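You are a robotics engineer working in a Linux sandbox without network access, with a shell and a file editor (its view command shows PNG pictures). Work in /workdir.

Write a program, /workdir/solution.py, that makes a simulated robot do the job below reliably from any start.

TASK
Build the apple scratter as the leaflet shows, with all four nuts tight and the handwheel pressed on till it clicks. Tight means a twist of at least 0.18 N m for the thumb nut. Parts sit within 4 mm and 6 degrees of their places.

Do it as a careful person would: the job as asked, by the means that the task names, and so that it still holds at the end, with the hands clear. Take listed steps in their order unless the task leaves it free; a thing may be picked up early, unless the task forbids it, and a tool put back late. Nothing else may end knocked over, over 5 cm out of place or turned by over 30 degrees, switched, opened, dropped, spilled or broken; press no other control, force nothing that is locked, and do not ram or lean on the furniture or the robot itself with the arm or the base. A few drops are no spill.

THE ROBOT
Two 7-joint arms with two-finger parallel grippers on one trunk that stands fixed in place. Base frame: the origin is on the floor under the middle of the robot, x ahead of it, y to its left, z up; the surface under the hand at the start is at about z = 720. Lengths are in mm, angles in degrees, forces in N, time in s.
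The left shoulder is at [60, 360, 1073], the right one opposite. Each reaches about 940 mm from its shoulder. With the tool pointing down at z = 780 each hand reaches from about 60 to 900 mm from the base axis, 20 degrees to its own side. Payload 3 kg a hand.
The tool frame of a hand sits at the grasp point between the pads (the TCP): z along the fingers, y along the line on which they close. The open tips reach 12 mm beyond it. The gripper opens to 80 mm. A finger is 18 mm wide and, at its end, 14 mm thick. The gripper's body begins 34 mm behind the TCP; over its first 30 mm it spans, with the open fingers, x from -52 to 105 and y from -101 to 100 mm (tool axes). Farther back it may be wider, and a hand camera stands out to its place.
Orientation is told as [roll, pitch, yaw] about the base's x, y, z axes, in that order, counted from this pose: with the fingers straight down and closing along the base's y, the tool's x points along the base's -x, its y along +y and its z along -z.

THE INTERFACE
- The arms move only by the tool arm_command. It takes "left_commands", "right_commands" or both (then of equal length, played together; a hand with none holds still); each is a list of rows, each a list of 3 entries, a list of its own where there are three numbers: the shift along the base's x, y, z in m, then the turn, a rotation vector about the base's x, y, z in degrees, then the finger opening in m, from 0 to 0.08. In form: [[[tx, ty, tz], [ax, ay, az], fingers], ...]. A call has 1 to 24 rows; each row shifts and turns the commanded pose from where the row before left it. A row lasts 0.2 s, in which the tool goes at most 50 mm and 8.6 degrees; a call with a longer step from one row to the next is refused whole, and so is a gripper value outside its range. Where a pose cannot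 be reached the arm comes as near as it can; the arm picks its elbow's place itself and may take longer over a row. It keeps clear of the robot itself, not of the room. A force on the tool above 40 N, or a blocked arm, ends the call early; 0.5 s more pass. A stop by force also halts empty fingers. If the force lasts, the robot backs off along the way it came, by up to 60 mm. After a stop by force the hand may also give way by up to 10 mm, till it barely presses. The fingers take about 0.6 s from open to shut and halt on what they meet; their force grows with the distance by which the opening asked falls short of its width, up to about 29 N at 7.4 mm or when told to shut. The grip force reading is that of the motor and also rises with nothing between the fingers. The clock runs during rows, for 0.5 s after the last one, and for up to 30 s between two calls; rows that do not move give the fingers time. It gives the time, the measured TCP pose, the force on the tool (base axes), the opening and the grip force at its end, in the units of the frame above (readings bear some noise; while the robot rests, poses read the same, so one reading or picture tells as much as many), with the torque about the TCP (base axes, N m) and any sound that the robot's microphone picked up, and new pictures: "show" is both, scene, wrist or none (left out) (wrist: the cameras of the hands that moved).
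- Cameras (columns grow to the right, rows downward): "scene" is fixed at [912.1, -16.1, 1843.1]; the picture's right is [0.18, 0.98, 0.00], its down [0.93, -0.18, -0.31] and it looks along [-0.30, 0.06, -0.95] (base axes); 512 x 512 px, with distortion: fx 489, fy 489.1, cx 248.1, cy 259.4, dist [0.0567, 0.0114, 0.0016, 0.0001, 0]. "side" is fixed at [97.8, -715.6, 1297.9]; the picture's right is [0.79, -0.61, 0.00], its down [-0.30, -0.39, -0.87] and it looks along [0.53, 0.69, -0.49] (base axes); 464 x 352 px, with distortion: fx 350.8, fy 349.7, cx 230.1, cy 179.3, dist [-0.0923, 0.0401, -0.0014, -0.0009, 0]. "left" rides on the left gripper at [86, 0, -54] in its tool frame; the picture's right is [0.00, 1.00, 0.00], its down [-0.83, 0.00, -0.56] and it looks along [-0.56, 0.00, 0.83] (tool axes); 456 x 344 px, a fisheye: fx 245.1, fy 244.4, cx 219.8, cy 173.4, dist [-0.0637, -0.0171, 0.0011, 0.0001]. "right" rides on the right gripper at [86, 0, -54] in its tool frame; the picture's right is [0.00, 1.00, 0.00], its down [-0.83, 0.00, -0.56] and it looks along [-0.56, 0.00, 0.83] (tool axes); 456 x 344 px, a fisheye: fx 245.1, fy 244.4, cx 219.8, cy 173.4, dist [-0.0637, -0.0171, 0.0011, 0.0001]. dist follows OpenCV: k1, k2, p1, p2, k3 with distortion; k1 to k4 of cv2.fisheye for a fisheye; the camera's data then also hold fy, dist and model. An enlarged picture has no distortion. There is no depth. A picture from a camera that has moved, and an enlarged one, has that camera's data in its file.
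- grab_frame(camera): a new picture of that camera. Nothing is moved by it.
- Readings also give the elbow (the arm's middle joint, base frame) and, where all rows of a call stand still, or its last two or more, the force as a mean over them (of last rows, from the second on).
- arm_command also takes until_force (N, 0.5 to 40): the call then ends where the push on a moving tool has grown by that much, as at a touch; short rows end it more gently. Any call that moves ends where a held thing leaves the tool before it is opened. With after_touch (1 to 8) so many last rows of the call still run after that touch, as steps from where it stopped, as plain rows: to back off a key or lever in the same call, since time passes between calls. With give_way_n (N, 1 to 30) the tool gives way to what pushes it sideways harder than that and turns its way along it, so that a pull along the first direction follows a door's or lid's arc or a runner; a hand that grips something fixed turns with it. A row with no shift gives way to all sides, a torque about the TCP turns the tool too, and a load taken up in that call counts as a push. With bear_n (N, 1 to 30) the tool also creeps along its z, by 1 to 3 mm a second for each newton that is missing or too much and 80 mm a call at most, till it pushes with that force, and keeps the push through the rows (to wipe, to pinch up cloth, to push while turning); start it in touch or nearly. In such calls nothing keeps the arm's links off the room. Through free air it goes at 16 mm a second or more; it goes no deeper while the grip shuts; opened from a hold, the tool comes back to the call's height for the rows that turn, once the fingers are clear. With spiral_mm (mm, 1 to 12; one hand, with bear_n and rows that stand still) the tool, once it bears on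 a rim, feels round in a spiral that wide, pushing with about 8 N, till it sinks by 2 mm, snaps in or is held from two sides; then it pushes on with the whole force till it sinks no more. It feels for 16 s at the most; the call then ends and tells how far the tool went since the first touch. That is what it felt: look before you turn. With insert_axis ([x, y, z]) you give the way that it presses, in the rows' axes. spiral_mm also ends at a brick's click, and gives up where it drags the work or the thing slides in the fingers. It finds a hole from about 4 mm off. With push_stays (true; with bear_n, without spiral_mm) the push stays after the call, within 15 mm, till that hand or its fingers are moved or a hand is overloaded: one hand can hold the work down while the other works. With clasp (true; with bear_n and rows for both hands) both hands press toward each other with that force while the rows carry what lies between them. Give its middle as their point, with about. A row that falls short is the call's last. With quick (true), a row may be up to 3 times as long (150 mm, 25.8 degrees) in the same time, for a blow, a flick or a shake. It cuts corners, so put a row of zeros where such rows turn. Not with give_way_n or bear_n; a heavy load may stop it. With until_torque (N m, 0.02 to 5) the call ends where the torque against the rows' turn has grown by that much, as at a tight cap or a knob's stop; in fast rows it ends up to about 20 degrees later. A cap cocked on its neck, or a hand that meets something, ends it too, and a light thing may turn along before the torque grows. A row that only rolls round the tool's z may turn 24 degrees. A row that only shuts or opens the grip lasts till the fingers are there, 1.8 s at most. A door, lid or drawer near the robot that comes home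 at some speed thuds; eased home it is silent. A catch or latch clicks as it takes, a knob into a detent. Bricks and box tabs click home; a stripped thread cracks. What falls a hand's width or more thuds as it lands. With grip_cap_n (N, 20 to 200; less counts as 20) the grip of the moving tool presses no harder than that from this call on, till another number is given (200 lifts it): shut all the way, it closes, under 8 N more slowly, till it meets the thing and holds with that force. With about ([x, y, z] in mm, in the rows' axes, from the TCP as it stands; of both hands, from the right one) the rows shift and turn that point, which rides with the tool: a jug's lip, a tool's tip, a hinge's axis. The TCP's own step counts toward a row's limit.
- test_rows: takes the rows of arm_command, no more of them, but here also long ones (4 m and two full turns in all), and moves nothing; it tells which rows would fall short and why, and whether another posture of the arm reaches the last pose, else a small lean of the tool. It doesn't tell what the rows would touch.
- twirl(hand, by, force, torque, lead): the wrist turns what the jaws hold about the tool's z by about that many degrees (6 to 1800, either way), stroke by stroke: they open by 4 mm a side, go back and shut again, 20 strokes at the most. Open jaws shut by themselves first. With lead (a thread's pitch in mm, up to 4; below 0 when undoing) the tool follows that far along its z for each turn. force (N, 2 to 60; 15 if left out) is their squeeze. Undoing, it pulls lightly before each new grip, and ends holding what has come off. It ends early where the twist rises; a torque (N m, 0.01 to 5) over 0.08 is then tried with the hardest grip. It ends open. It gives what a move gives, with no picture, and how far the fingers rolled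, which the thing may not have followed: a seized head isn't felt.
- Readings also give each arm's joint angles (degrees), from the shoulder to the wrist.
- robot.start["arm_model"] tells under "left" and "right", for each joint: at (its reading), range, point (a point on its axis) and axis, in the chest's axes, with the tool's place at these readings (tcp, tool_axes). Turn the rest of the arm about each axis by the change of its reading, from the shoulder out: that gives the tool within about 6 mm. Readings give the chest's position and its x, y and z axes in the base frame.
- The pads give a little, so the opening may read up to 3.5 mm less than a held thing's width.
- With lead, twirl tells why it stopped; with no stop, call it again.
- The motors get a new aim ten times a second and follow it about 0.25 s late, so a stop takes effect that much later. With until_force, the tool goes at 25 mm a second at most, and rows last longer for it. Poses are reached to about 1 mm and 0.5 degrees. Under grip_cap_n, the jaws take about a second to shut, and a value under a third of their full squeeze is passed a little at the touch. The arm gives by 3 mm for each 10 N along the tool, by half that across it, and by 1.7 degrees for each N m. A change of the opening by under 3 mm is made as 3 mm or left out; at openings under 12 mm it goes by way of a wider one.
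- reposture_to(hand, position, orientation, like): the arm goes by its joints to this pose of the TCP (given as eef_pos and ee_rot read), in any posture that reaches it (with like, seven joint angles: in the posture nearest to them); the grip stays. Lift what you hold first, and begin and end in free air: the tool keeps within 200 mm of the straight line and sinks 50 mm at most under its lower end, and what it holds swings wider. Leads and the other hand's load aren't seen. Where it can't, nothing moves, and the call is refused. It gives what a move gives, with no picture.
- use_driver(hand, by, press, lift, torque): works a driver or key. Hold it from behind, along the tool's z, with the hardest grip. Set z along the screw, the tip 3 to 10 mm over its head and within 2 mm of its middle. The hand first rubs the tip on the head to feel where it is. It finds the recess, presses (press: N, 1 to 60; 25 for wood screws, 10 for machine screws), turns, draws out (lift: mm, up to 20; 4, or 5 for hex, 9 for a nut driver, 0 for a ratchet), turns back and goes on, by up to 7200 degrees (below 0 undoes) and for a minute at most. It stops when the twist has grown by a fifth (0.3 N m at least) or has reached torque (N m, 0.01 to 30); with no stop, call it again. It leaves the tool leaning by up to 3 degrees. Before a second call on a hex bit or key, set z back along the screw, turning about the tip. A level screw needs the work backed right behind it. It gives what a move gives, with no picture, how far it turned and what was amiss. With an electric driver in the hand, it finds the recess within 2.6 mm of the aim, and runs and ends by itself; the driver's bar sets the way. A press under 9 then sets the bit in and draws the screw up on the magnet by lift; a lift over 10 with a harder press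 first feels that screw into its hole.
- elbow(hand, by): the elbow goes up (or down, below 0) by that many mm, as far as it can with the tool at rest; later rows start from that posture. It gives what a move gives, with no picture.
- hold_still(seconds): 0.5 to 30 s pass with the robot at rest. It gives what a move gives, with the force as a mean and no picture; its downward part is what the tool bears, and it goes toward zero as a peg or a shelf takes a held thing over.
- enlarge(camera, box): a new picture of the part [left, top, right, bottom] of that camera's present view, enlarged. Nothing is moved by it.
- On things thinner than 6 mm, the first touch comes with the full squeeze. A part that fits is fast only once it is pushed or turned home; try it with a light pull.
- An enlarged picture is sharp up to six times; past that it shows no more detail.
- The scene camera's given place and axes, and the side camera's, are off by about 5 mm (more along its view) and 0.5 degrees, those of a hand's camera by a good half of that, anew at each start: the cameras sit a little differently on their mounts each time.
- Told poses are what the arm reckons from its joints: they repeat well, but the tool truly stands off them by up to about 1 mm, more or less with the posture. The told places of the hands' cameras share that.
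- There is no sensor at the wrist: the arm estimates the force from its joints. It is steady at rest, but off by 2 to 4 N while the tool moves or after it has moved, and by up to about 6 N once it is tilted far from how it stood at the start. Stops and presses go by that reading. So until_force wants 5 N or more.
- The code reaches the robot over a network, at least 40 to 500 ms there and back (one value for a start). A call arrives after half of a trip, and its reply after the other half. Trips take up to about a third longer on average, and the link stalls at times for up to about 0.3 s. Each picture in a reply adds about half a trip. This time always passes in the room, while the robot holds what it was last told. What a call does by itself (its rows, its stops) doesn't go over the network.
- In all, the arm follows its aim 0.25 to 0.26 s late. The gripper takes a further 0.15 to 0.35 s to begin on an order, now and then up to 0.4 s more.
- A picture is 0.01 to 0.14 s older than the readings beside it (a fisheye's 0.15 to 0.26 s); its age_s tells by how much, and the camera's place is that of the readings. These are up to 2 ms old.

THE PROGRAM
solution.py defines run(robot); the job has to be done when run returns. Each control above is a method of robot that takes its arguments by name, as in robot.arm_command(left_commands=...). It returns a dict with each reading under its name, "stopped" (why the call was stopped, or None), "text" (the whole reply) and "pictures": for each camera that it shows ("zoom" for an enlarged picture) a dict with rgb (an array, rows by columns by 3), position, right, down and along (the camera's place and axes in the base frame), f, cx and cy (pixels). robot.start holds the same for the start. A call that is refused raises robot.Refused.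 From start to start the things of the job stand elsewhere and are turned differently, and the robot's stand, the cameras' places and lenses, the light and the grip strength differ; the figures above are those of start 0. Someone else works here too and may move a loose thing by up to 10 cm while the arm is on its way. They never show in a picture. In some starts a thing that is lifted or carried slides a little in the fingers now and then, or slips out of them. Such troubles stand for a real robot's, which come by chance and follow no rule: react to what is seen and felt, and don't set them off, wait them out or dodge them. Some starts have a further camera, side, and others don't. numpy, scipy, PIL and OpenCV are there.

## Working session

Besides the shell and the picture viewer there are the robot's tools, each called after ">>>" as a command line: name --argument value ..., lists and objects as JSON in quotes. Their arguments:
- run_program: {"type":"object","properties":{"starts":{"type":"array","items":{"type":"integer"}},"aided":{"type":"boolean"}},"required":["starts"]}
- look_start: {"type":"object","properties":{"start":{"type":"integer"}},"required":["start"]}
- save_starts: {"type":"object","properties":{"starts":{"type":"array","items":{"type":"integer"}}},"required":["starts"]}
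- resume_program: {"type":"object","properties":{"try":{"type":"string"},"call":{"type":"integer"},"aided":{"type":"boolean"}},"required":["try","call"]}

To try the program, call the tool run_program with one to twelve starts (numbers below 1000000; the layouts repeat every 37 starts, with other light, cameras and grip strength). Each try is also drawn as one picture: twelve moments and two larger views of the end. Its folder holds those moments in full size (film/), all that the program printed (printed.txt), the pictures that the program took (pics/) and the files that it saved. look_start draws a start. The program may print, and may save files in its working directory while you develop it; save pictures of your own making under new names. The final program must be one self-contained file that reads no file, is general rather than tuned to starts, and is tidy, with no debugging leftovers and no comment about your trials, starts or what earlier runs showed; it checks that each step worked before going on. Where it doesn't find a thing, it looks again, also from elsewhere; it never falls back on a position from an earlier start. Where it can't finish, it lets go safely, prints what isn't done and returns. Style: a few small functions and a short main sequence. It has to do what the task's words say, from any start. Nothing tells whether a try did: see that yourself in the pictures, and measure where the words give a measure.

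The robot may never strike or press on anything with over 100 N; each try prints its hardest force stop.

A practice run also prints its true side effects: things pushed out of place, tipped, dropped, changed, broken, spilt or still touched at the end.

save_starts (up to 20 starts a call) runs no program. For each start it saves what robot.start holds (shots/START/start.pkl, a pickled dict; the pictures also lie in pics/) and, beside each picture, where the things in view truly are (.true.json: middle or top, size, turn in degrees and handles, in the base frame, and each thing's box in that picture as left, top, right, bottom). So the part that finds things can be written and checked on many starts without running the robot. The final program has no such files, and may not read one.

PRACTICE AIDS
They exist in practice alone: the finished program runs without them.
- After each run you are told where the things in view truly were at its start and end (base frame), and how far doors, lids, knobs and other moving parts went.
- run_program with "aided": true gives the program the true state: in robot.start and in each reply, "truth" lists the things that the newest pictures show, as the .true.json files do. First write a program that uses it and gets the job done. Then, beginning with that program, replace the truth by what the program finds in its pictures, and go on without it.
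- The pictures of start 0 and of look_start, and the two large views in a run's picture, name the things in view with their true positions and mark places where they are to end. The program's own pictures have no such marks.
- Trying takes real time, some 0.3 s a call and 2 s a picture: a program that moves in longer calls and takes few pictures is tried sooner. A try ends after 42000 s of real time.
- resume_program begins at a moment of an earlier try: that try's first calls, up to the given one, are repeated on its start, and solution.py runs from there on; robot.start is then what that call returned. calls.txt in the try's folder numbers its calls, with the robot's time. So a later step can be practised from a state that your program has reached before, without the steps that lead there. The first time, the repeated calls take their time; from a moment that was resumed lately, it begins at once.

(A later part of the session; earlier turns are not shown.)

```bash
cd /workdir && cat dev/d_edge.py dev/e_find.py dev/f_arm.py
```

```text
# ---------------------------------------------------------------- fitting shapes to pictures

class Item:
    """Shapes fixed in one frame whose pose is fitted; spread tells how far its six freedoms may go from the guess."""

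    def __init__(self, members, where, spread):
        self.members, self.pose, self.guess = members, where.copy(), where.copy()
        self.spread = np.array(spread, float)
        self.match = self.seen = 0.0

    @property
    def bodies(self):
        return [(shape, self.pose @ at) for shape, at in self.members]

    @property
    def where(self):
        return self.bodies[0][1]


def single(kind, where, spread):
    """One part, in a level frame at its middle."""
    frame = pose(*carry(where, SHAPES[kind].centre))
    return Item([(SHAPES[kind], inv(frame) @ where)], frame, spread)


class View:
    """A picture with its lens, and the camera's pose corrected by the mount's error."""

    def __init__(self, picture, mount_error=None, gap=None):
        self.lens = {k: v for k, v in picture.items() if k != 'rgb'}
        self.rgb = cv2.GaussianBlur(np.float32(picture['rgb']), (0, 0), 0.7)
        self.told = np.eye(4)
        self.told[:3] = np.column_stack([picture[k] for k in ('right', 'down', 'along', 'position')])
        self.told[:3, :3] = Rotation.from_matrix(self.told[:3, :3]).as_matrix()
        self.mount_error = mount_error or Item([], np.eye(4), np.zeros(6))
        self.tool, self.shares = self.told @ inv(MOUNT), None
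        self.own = [] if gap is None else [(shape, self.tool @ at) for shape, at in gripper(gap, HAND_OUTLINE)]

    @property
    def pose(self):
        return self.told @ self.mount_error.pose

    def project(self, points):
        x, y, z = np.moveaxis(carry(inv(self.pose), points), -1, 0)
        lens, z_ahead = self.lens, np.maximum(z, 1e-3)
        if lens.get('model') == 'fisheye':
            r = np.hypot(x, y) + 1e-9
            angle = np.minimum(np.arctan2(r, z), 1.4)
            bent = angle * np.polyval(np.r_[lens['dist'][::-1], 1], angle ** 2)
            a, b = bent * x / r, bent * y / r
        else:
            a, b = np.clip(x / z_ahead, -3, 3), np.clip(y / z_ahead, -3, 3)
            if 'dist' in lens:
                k1, k2, p1, p2, k3 = lens['dist']
                r2 = a * a + b * b
                g = 1 + r2 * (k1 + r2 * (k2 + r2 * k3))
                a, b = a * g + 2 * p1 * a * b + p2 * (r2 + 2 * a * a), b * g + p1 * (r2 + 2 * b * b) + 2 * p2 * a * b
        return np.float32(np.stack([lens['f'] * a + lens['cx'], lens.get('fy', lens['f']) * b + lens['cy']], -1))

    def shows(self, points, margin=3):
        pixels = self.project(points)
        inside = ((pixels > margin) & (pixels < np.array(self.rgb.shape[1::-1]) - 1 - margin)).all(-1)
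        ahead = unit(points - self.pose[:3, 3]) @ self.pose[:3, 2]
        return inside & (ahead > 0.55)

    def clear(self, points, bodies):
        """Which points are in the picture with none of the bodies in front of them."""
        good = self.shows(points)
        for shape, where in self.own + list(bodies):
            back = inv(where)
            good[good] = ~shape.blocks(carry(back, points[good]), carry(back, self.pose[:3, 3]))
        return good

    def sample(self, points, image=None):
        """The picture's values at a two-dimensional array of points."""
        pixels = self.project(points)
        return cv2.remap(self.rgb if image is None else image, pixels[..., 0], pixels[..., 1], cv2.INTER_LINEAR,
                         borderMode=cv2.BORDER_REPLICATE)


def outline(view, shape, where, bodies):
    """The shape's edge points that the view shows, their directions and the directions across them."""
    rows = shape.rows
    p, t, a, b, radius = rows[:, :3], rows[:, 3:6], rows[:, 6:9], rows[:, 9:12], rows[:, 12:]
    sight = unit(carry(inv(where), view.pose[:3, 3]) - p)
    across = np.cross(t, sight)
    steep = np.linalg.norm(across, axis=1) > 0.25
    across = unit(across) * np.where((across * (a + b)).sum(1) < 0, -1, 1)[:, None]
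    facing = np.sort([(a * sight).sum(1), (b * sight).sum(1)], axis=0)
    crease = facing[0] > 0
    out = np.where(crease[:, None], unit(a + b), across)
    p = p + radius * (out - a - b)
    keep = steep & ((facing[1] > 0.05) & ~(crease & (facing[0] < 0.12)) | ~a.any(1))
    keep[keep] = view.clear(carry(where, (p + (0.25 + 0.6 * radius * a.any(1)[:, None]) * out)[keep]), bodies)
    turn = where[:3, :3].T
    return carry(where, p[keep]), t[keep] @ turn, across[keep] @ turn


class Edges:
    """The edges that a picture shows across each point of an item's outline, within reach."""

    def __init__(self, view, item, bodies, reach):
        self.view, self.item = view, item
        self.points, along, self.across = map(np.vstack, zip(*(outline(view, *b, bodies) for b in item.bodies)))
        self.count = len(self.points)
        if not self.count:
            return
        self.pixel = np.median(np.linalg.norm(self.points - view.pose[:3, 3], axis=1)) / view.lens['f']
        self.pixel = max(self.pixel, 0.2)
        self.step = 0.6 * self.pixel
        half = int(reach / self.step) + 6
        self.offsets = np.arange(-half, half + 1) * self.step
        line = self.points[:, None] + self.offsets[:, None] * self.across[:, None]
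        colour = sum(view.sample(line + k * self.pixel * along[:, None]) for k in (-1.5, 0, 1.5)) / 3
        slope = cv2.Sobel(cv2.GaussianBlur(colour, (7, 1), 1.0), cv2.CV_32F, 1, 0, ksize=1)
        slope = np.sqrt((slope ** 2).sum(2) + 3 * slope.var(2) * 3)
        left, mid, right = slope[:, :-2], slope[:, 1:-1], slope[:, 2:]
        contrast = (mid / (cv2.blur(colour.mean(2), (9, 1))[:, 1:-1] + 30)) ** 2
        self.strength = np.where((mid > left) & (mid >= right), contrast / (contrast + 0.05 ** 2), 0)
        self.strength[:, :2] = self.strength[:, -2:] = 0
        shift = 0.5 * (right - left) / np.maximum(2 * mid - left - right, 1e-6)
        self.places = self.offsets[1:-1] + shift.clip(-0.5, 0.5) * self.step

    def rates(self, frame):
        """How fast each point moves across its edge as the given frame is nudged."""
        p, m = carry(inv(frame), self.points), self.across @ frame[:3, :3]
        return np.c_[m, np.radians(np.cross(p, m))]

    def nearest(self, offsets, width):
        """For each point the best edge near the given offset, and how good it is."""
        worth = self.strength * np.exp(-0.5 * ((self.places - offsets[:, None]) / width) ** 2)
        index = np.arange(self.count), worth.argmax(1)
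        return self.places[index], worth[index]

    def agreement(self, steps, width):
        """How well the outline would lie on edges after each of these steps of the item."""
        reach = int(2.5 * width / self.step) + 1
        soft = np.max([np.roll(self.strength, k, 1) * np.exp(-0.5 * (k * self.step / width) ** 2)
                       for k in range(-reach, reach + 1)], axis=0)
        soft -= soft.mean(1, keepdims=True)
        soft[:, [0, -1]] = 0
        some = np.arange(0, self.count, 1 + self.count // 250)
        index = np.float32(self.rates(self.item.pose)[some] / self.step) @ np.float32(steps.T) + soft.shape[1] / 2
        index = index.astype(np.int32).clip(0, soft.shape[1] - 1)
        return np.take_along_axis(soft[some], index, 1).mean(0) * self.count


def gather(views, items, others, reach):
    bodies = [b for item in items for b in item.bodies] + list(others)
    found = (Edges(view, item, bodies, reach) for view in views for item in items)
    return [e for e in found if e.count]


def search(views, item, others, ranges, grain=0.7):
    """Moves the item to the best pose within ranges (mm and degrees): on a grid, or at random if all six are open."""
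    arm = np.r_[1, 1, 1, [np.radians(max(shape.size for shape, _ in item.members))] * 3]
    axes = [np.linspace(-r, r, 1 + 2 * int(np.ceil(r * k / grain))) for r, k in zip(ranges, arm)]
    steps = (np.random.default_rng(0).triangular(-1, 0, 1, (20000, 6)) * ranges if ranges.all()
             else np.stack(np.meshgrid(*axes), -1).reshape(-1, 6))
    sets = gather(views, [item], others, np.linalg.norm(ranges * arm) + 1)
    if sets:
        score = sum(e.agreement(steps, max(0.7 * grain, e.pixel)) for e in sets)
        item.pose = item.pose @ nudge(steps[score.argmax()])


def refine(views, items, others=(), mounts=(), rounds=(1.0, 0.5)):
    """Fits the items' poses, and the given mounts' errors, so that the outlines lie on the pictures' edges."""
    unknown = list(items) + list(mounts)
    sets = []
    for width in rounds:
        sets = gather(views, items, others, 3 * width + 0.5)
        rates = [np.hstack([e.rates(u.pose) if u is e.item else
                            -e.rates(e.view.pose) if u is e.view.mount_error else np.zeros((e.count, 6))
                            for u in unknown]) for e in sets]
        firm = np.concatenate([1 / (u.spread + 1e-3) ** 2 for u in unknown])
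        home = np.concatenate([as_step(inv(u.pose) @ u.guess) for u in unknown])
        step = np.zeros(len(firm))
        for narrow in (1, 1, 0.8, 0.7, 0.6, 0.6):
            matrix, vector = np.diag(firm), firm * home
            for e, rate in zip(sets, rates):
                place, worth = e.nearest(rate @ step, max(width * narrow, 0.9 * e.pixel))
                weighted = rate.T * worth / (0.5 + 1.5 * e.pixel) ** 2
                matrix, vector = matrix + weighted @ rate, vector + weighted @ place
            step = np.linalg.solve(matrix, vector)
        for u, part in zip(unknown, step.reshape(-1, 6)):
            u.pose = u.pose @ nudge(part)
    for item in items:
        worth = [e.nearest(rate @ step, max(0.4, e.pixel))[1] for e, rate in zip(sets, rates) if e.item is item]
        item.seen = sum(map(len, worth)) / sum(len(shape.rows) for shape, _ in item.members)
        item.match = np.concatenate(worth).mean() if worth else 0.0


# ---------------------------------------------------------------- finding things

# A colour is told against the table's, in logarithms: brightness, redness, yellowness; and how far each may stray.
COLOURS = dict(table=((0.05, 0, -0.015), (0.28, 0.016, 0.035)), walnut=((-0.68, 0.155, -0.01), (0.22, 0.03, 0.09)),
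               white=((0.22, -0.015, -0.18), (0.3, 0.02, 0.045)), oak=((-0.4, 0.11, 0.22), (0.25, 0.035, 0.11)),
               bronze=((-0.74, -0.06, 0.66), (0.35, 0.08, 0.22)), lime=((0.1, -0.08, 0.11), (0.2, 0.02, 0.055)),
               beech=((0.1, 0.02, 0.1), (0.22, 0.018, 0.045)), green=((-0.55, -0.42, 0.03), (0.28, 0.09, 0.04)),
               black=((-1.1, 0.015, -0.14), (0.25, 0.03, 0.08)), red=((-0.73, 0.65, -0.08), (0.25, 0.15, 0.1)))

# rest: the pose on the table; level: the height of the slice that is sought; period: the turn after which that
# slice looks the same; turns: those that only the edges tell apart.
Look = collections.namedtuple('Look', 'colour rest level period turns')
LOOKS = dict(base=Look('walnut', pose(), 14, 180, [0]), leaflet=Look('white', pose(), 3, 1, [0]),
             hopper=Look('green', pose(), 7, 180, [0]), cheek=Look('oak', pose(), 98, 180, [0, 180]),
             dish=Look('white', pose(), 2, 180, [0]), board=Look('lime', pose(z=8), 86, 180, [0]),
             drum=Look('beech', pose(z=38), 44, 180, [*range(-36, 37, 9), *range(144, 217, 9)]),
             rail=Look('green', pose(), 20, 180, [0]), wheel=Look('red', pose(), 7, 72, range(0, 360, 72)),
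             bush=Look('bronze', pose(), 12, 1, range(0, 180, 15)), nut=Look('black', pose(), 20, 1, [0]))
# The turns of the other poses in which a part may come to rest.
FALLEN = dict(cheek=[(-90, -90), (-90, 90), (90,), (-90,)], board=[(0,), (90,), (0, 90)],
              rail=[(-90, -90), (90,)], bush=[(0, -90), (90, 0, -90), (180, 0, -90)], nut=[(0, -90), (0, -67), (0, 180)])
# The axis and the step of the turns that leave a part as it is, where these are not half turns.
SPINS = dict(nut=(EZ, 3), drum=(EX, 3), cheek=(EZ, 360), wheel=(EZ, 360))
CELL = 3.0
BENCH = np.stack(np.meshgrid(np.arange(200, 1120, CELL), np.arange(-720, 720, CELL), indexing='ij'), -1)
IN_REACH = (np.hypot(BENCH[..., 0] - 60, np.abs(BENCH[..., 1]) - 360) < 925) | (BENCH[..., 0] < 980) & (abs(BENCH[..., 1]) < 360)
STANDS = dict(board='rack', drum='cradle')
FLAT = (3, 3, 0.3, 0, 0, 3)
SURE = 0.45
Guess = collections.namedtuple('Guess', 'score place look')


class Part:
    def __init__(self, kind, where):
        self.kind, self.pose, self.shape = kind, where, SHAPES[kind]

    @property
    def body(self):
        return self.shape, self.pose


def on_bench(places, height):
    return np.dstack([places, np.full(places.shape[:2], TABLE + height)])


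def colour_shares(view, wide):
    """For each colour, a picture of how likely each pixel is to have it; a wide view tells the table's colour."""
    ground = on_bench(BENCH[30:200:4, 60:-60:4], 0)
    table = np.median(wide.sample(ground)[wide.shows(ground)], axis=0)
    logs = np.log(view.rgb + 6) - np.log(table + 6)
    tones = logs @ np.float32([[1 / 3, 1, 0], [1 / 3, -1.5, 1], [1 / 3, 0.5, -1]])
    odds = {name: (1 + (((tones - np.float32(mean)) / np.float32(stray)) ** 2).sum(2) / 8) ** -5 / np.prod(stray)
            for name, (mean, stray) in COLOURS.items()}
    return {name: np.float32(value / (sum(odds.values()) + 0.5)) for name, value in odds.items()}


def trust(view, points):
    """How good a look the view has at the points: best from close by and from straight above."""
    way = view.pose[:3, 3] - points
    return view.shows(points) * unit(way)[..., 2].clip(0) ** 4 / np.linalg.norm(way, axis=-1)


def colour_map(views, colour, height, known=()):
    """How surely each place of the bench has the colour at that height, where no known thing of that colour is seen."""
    points = on_bench(BENCH, height)
    alike = [part.body for part in known if part.kind in LOOKS and LOOKS[part.kind].colour == colour]
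    total, weights = np.zeros(BENCH.shape[:2]), np.full(BENCH.shape[:2], 2e-5)
    for view in views:
        if view.shares is None:
            view.shares = colour_shares(view, view)
        free = np.ones(view.rgb.shape[:2], np.float32)
        for corners in (carry(where, hull.points) for shape, where in view.own[:2] + alike for hull in shape.hulls):
            cv2.fillConvexPoly(free, cv2.convexHull(np.int32(view.project(corners))), 0)
        share, free = np.moveaxis(view.sample(points, np.dstack([view.shares[colour], free])), -1, 0)
        weight = free * trust(view, points)
        total, weights = total + weight * share, weights + weight
    return np.float32(total / weights)


def table_top(views):
    """Which places of the bench lie on the table, whose far end may be out of sight."""
    bare = cv2.morphologyEx(np.uint8(colour_map(views, 'table', 0) > 0.5), cv2.MORPH_OPEN, np.ones((9, 9)))
    outline = cv2.convexHull(cv2.findNonZero(bare)) if bare.any() else np.zeros((1, 2), np.int32)
    return np.maximum.accumulate(cv2.erode(cv2.fillConvexPoly(0 * bare, outline, 1), np.ones((5, 5)))) > 0
< truncated lines 279-302 >
....max(scores, 0) * (IN_REACH & region), yaws[np.argmax(scores, 0)]
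    while best.max() > 0.12:
        index = np.unravel_index(best.argmax(), best.shape)
        place = pose(*BENCH[index], TABLE + support, yaw=turns[index])
        if not any(overlap(Part(kind, place @ look.rest), other) for other in known):
            yield Guess(best[index], place, look)
        best[np.linalg.norm(BENCH - BENCH[index], axis=-1) < max(20, 0.25 * shape.size)] = 0


def overlap(part, other):
    """Whether the part would lie within the other; it may lie in a stand, and between rods or spokes."""
    core = part.shape.centre + 0.5 * (part.shape.corners - part.shape.centre)
    points = carry(inv(other.pose) @ part.pose, np.vstack([core, part.shape.centre]))
    if other.kind in ('base', 'wheel'):
        return (other.shape.distance(points) < 0).mean() > 0.15
    inside = (points @ other.shape.cover[:, :3].T + other.shape.cover[:, 3]).max(1) < 0
    return inside.mean() > 0.15 and STANDS.get(part.kind) != other.kind


def fit_turned(views, kind, guess, others, height=0):
    """Fits the part in each turn that the colours leave open, and returns the fit that lies best on the edges."""
    ranges = np.array([7, 7, height, 0, 0, min(8, 500 / SHAPES[kind].size) * (guess.look.period * len(guess.look.turns) > 1)])
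    items = [single(kind, guess.place @ pose(yaw=turn) @ guess.look.rest, (3, 3, 0.3 + height / 3, 0, 0, 3))
             for turn in guess.look.turns]
    for item in items:
        search(views, item, others, ranges, 1.0 + height / 16)
        item.guess = item.pose
        refine(views, [item], others, rounds=(1.5, 1.0, 0.6))
    return max(items, key=lambda item: item.match)


def find(kind, count, views, known):
    """Up to so many upright parts of the kind, other than the known things."""
    found, others = [], [part.body for part in known]
    guesses = list(itertools.islice(candidates(kind, LOOKS[kind], views, known), count + 2))
    for guess in guesses[:count] + [guess for guess in guesses[count:] if guess.score > 0.75 * guesses[count - 1].score]:
        middle = carry(guess.place @ guess.look.rest, [SHAPES[kind].centre])
        nearest = sorted(views, key=lambda view: -(trust(view, middle) * (0.2 + view.clear(middle, others)))[0])[:4]
        item = fit_turned(nearest, kind, guess, others)
        found.append((guess.score * item.match, Part(kind, item.where)))
    parts = []
    for worth, part in sorted(found, key=lambda entry: -entry[0]):
        if worth > 0.1 and not any(overlap(part, other) for other in parts):
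            parts.append(part)
    return parts[:count]


def within_colour(kind, middle, views, others):
    """A pose in any turn that keeps the part within its colour in all the views, bred from random ones."""
    shape, rng = SHAPES[kind], np.random.default_rng(0)
    line = np.linspace(-1, 1, 64) * (1.4 * shape.size + 15)
    grid = middle + np.stack(np.meshgrid(line, line, line, indexing='ij'), -1).reshape(64, -1, 3)
    seen = np.array([view.clear(grid.reshape(-1, 3), others).reshape(64, -1) for view in views])
    shares = np.array([view.sample(grid, view.shares[LOOKS[kind].colour]) for view in views])
    solid = np.where(seen, shares, 0.6).prod(0) * seen.any(0) - (grid[..., 2] < TABLE - 3)
    solid = np.pad(solid.reshape(64, 64, 64)[1:-1, 1:-1, 1:-1], 1)
    points, odds = thinned(shape.skin, shape.size / 5) - shape.centre, solid.clip(0).ravel() ** 2 + 1e-12
    places, turns = rng.choice(grid.reshape(-1, 3), 4000, p=odds / odds.sum()), Rotation.random(4000, rng)
    for spread in np.geomspace(0.25, 0.02, 16):
        at = (places[:, None] + points @ turns.inv().as_matrix() - middle - line[0]) / (line[1] - line[0])
        kept = np.tile(np.argsort(-solid[tuple(at.round().astype(int).clip(0, 63).T)].mean(0))[:200], 8)
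        noise = np.vstack([np.zeros((200, 6)), rng.normal(0, spread, (1400, 6))])
        places, turns = places[kept] + 0.6 * shape.size * noise[:, :3], Rotation.from_rotvec(noise[:, 3:]) * turns[kept]
    return nudge(np.r_[places[0], turns[0].as_rotvec(degrees=True)]) @ pose(*-shape.centre)


def look_alikes(kind):
    """The turns of the part after which it fills much the same room."""
    shape, extent = SHAPES[kind], np.ptp(SHAPES[kind].corners, axis=0)
    if kind in ('wheel', 'drum'):
        return HALF_TURNS if kind == 'drum' else [pose(yaw=yaw) for yaw in LOOKS[kind].turns]
    return [nudge(np.r_[shape.centre, turn.as_rotvec(degrees=True)]) @ pose(*-shape.centre)
            for turn in Rotation.create_group('O') if np.allclose(np.abs(turn.apply(extent)), extent, atol=8)]


def nearest_rest(kind, where):
    """Of the poses in which the part is the same, the one that is nearest to one of its rests."""
    (axis, step), ups = SPINS.get(kind, (EZ, 180)), np.array([look.rest[2, :3] for look in all_looks(kind)])
    return max((where @ nudge(np.r_[0, 0, 0, turn * axis]) for turn in range(0, 360, step)),
               key=lambda turned: round((ups @ turned[2, :3]).max(), 4))


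def fit_tumbled(views, kind, middle, others):
    """Fits of a part that may lie or lean in any way."""
    rough, shape = within_colour(kind, middle, views, others), SHAPES[kind]
    for turn in look_alikes(kind):
        item = single(kind, rough @ turn, (5, 5, 5, 8, 8, 8))
        for reach in (20, 12, 6):
            search(views, item, others, reach * np.repeat([1, min(2, 50 / shape.size)], 3), reach / 5)
        item.guess = item.pose
        refine(views, [item], others, rounds=(2, 1.5, 1, 0.6))
        if carry(item.where, shape.corners)[:, 2].min() > TABLE - 4:
            yield item


# ---------------------------------------------------------------- the arms

Posture = collections.namedtuple('Posture', 'wrist elbow inward joints')


def split(tool):
    """A tool pose as its place, its lean from straight down (a level rotation vector) and its yaw."""
    axis = cross(-EZ, tool[:3, 2])
    lean = unit(axis) * np.degrees(np.arccos(np.clip(-tool[2, 2], -1, 1)))
    return np.r_[tool[:3, 3], lean[:2], heading(inv(nudge(np.r_[0, 0, 0, lean])) @ tool @ DOWN)]


def join(v):
    return nudge(np.r_[v[:5], 0]) @ pose(yaw=v[5]) @ DOWN


class Link:
    """The robot and its latest readings."""

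    def __init__(self, robot):
        self.robot, self.readings, self.sounds = robot, dict(robot.start), ''

    def call(self, name, **arguments):
        reply = getattr(self.robot, name)(**arguments)
        self.readings.update(reply)
        self.sounds += str(reply.get('heard') or '')
        return reply


class Arm:
    def __init__(self, link, name):
        self.link, self.name = link, name
        self.side = 1 if name == 'left' else -1
        model = link.robot.start['arm_model'][name]
        self.shoulder = np.add(model['point'][0], link.robot.start['chest position'])
        self.parking = pose(400, 480 * self.side, 1080) @ DOWN
        self.lens = link.robot.start['pictures'][name]
        self.mount_error = Item([], np.eye(4), (3, 3, 3, 0.4, 0.4, 0.4))
        self.opening, self.shifts, self.failed = 80.0, [], []
        self.load, self.way = None, EZ

    def read(self, what):
        return self.link.readings[f'{self.name}_{what}']

    @property
    def tool(self):
        return pose(*self.read('eef_pos'), *self.read('ee_rot')) @ DOWN

    def posture(self, tool):
        """Where the wrist and the elbow would be with the elbow up, and the joint angles for that."""
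        axis = tool[:3, 2]
        hub = tool[:3, 3] - 207 * axis
        forearm, across = unit(hub - self.shoulder - 200 * EZ), unit(cross(EZ, hub - self.shoulder))
        for _ in range(4):
            back, plain = forearm @ axis * axis - forearm, cross(across, axis)
            back = unit((-back if back @ plain < 0 and forearm @ axis > 0.9 else back) + 0.01 * plain)
            wrist = hub + 88 * back
            span, way = np.linalg.norm(wrist - self.shoulder), unit(wrist - self.shoulder)
            out, across = min(327, (span ** 2 + 327 ** 2 - 393 ** 2) / (2 * span)), unit(cross(EZ, way))
            elbow = self.shoulder + out * way + np.sqrt(max(0, 327 ** 2 - out ** 2)) * cross(way, across)
            forearm = unit(wrist - elbow + 0.214 * cross(across, wrist - elbow))
        hinge, upper = cross(axis, back), angle(EZ, elbow - self.shoulder, across) - 14.6
        return Posture(wrist, elbow, -self.side * hinge, np.array([
            -self.side * self.bearing(wrist), upper, 0, angle(EZ, forearm, across) % 360 - upper,
            -self.side * angle(across, hinge, forearm), angle(forearm, axis, hinge),
            (self.side * angle(tool[:3, 0], back, axis) + 225) % 360 - 225]))

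    def bearing(self, point):
        return np.degrees(np.arctan2(*(point[:2] - self.shoulder[:2])[::-1]))

    def over(self, tool, height):
        """The pose raised to at least that height, and shifted where the wrist would be too near or too far."""
        tool = raised(tool, max(0, height - tool[2, 3]))
        *out, up = self.posture(tool).wrist - self.shoulder
        radius = np.linalg.norm(out)
        return pose(*(np.clip(radius, 270, np.sqrt(712 ** 2 - up ** 2)) / radius - 1) * np.array(out)) @ tool

    def straighten(self):
        """Brings the elbow back over the arm, as it drifts aside on the way. The hand swings, so a long way is gone aloft."""
        for _ in range(3):
            if abs(self.read('joint angles')[2]) < 8:
                return
            if np.abs(self.posture(self.tool).joints - self.read('joint angles')).max() > 36:
                self.must_go(self.over(self.tool, 1040), within=np.inf, pace=30, rest=0)
            with contextlib.suppress(self.link.robot.Refused):
                self.swing(self.tool)

    def swing(self, tool):
        """Goes to the pose by the joints, with the elbow up."""
        turn = Rotation.from_matrix((tool @ DOWN)[:3, :3]).as_euler('xyz', degrees=True)
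        self.link.call('reposture_to', hand=self.name, position=tool[:3, 3].tolist(), orientation=turn.tolist(),
                       like=self.posture(tool).joints.tolist())

    def wound(self, tool):
        """The tool's pose split up, with the yaw counted within the last joint's range."""
        v = split(tool)
        near = self.bearing(v) + self.side * self.posture(tool).joints[6]
        v[5] = near + (v[5] - near + 180) % 360 - 180
        return v

    def path(self, start, goal, pace=40.0, via=None, upright=False):
        """Steps from one pose to the other; the tool turns evenly. It may go round by a place, and be upright there."""
        a, b = self.wound(start), self.wound(goal)
        corner = (a + b) / 2
        corner[:2] = corner[:2] if via is None else via
        first, second = (np.linalg.norm(end[:3] - corner[:3]) + 3 * upright * np.hypot(*end[3:5]) + 1e-6 for end in (a, b))
        share = first / (first + second)
        corner[3:] = (a[3:] + share * (b - a)[3:]) * [not upright, not upright, 1]
        turn = np.hypot(*(a - corner)[3:5]) + np.hypot(*(b - corner)[3:5]) + abs(b[5] - a[5])
        n = int(np.ceil(max((first + second) / pace, turn / 8, 1) - 1e-3))
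        shares = np.arange(1, n + 1) / n if n < 3 else np.r_[(np.arange(n) + 0.5) / n, 1]
        return [join(v) for v in np.transpose([np.interp(shares, (0, share, 1), ends) for ends in zip(a, corner, b)])]

    def rows(self, poses):
        poses = [self.tool] + list(poses)
        return [[((b[:3, 3] - a[:3, 3]) / 1000).tolist(), as_step(b @ inv(a))[3:].tolist(), self.opening / 1000]
                for a, b in zip(poses, poses[1:])]

    def send(self, poses, **options):
        """Runs through the poses; tells why the arm stopped early, if it did."""
        rows = self.rows(poses)
        for first in range(0, len(rows), 24):
            reply = self.link.call('arm_command', **{self.name + '_commands': rows[first:first + 24]}, **options)
            if reply['stopped']:
                return reply['stopped']
        return None

    def go(self, *goals, pace=40.0, rest=1, **options):
        poses = [self.tool]
        for goal in goals:
            poses += self.path(poses[-1], goal, pace)
        return self.send(poses[1:] + poses[-1:] * rest, **options)

    def off(self, goal):
        return np.abs(as_step(inv(goal) @ self.tool)).max()

    def must_go(self, *goals, within=4, **options):
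        for route in (goals, goals[-1:]):
            stopped = self.go(*route, **options)
            if stopped:
                raise Trouble(f'the {self.name} hand was stopped: {stopped}')
            if self.off(goals[-1]) < within:
                return
        raise Trouble(f'the {self.name} hand falls short')

    def reaches(self, *goals):
        reply = self.link.call('test_rows', **{self.name + '_commands': self.rows(goals)})
        return 'every row is in reach' in reply['text']

    def settle(self, goal, within=0.35, tries=4):
        """Brings the tool to the goal closely; a fading shake frees the joints from their friction."""
        for _ in range(tries):
            error = as_step(inv(goal) @ self.tool)
            if np.abs(error[:3]).max() < within and np.abs(error[3:]).max() < 0.6 * within:
                return
            shake = [goal @ nudge(k * np.array([1.2, 1.2, 0, 0.4, 0.4, 0.7])) for k in (1, -0.75, 0.5, -0.3, 0.15, 0, 0)]
            if self.send(self.path(self.tool, goal, 10) + shake):
                break
        if self.off(goal) > 1.5:
            raise Trouble(f'the {self.name} hand falls short')

    def fingers(self, opening, **options):
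        self.opening = opening
        self.send([self.tool] * 3, **options)
        return self.read('finger_gap')

    def view(self, picture):
        """The told places of camera and tool differ by a steady shift, which is taken off the camera's."""
        self.shifts.append(View(picture).tool[:3, 3] - self.tool[:3, 3])
        place = picture['position'] - np.median(self.shifts, axis=0)
        return View({**picture, 'position': place}, self.mount_error, self.read('finger_gap'))

    def look(self, points=None):
        """A picture of the hand's camera; enlarged around the points, if they leave room for that."""
        if points is None:
            return self.view(self.link.call('grab_frame', camera=self.name)['pictures'][self.name])
        camera = self.tool @ MOUNT
        wide = View({**self.lens, **dict(zip(('right', 'down', 'along', 'position'), camera[:3].T))}, self.mount_error)
        pixels, size = wide.project(points), np.array(wide.rgb.shape[1::-1])
        low, high = pixels.min(0).clip(0, size), pixels.max(0).clip(0, size)
        half = max((high - low).max() / 2 + 6, 38)
        if half > size[1] / 2:
            return self.look()
        middle = np.clip((low + high) / 2, half, size - half)
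        box = np.r_[middle - half, middle + half].astype(int).tolist()
        return self.view(self.link.call('enlarge', camera=self.name, box=box)['pictures']['zoom'])
```

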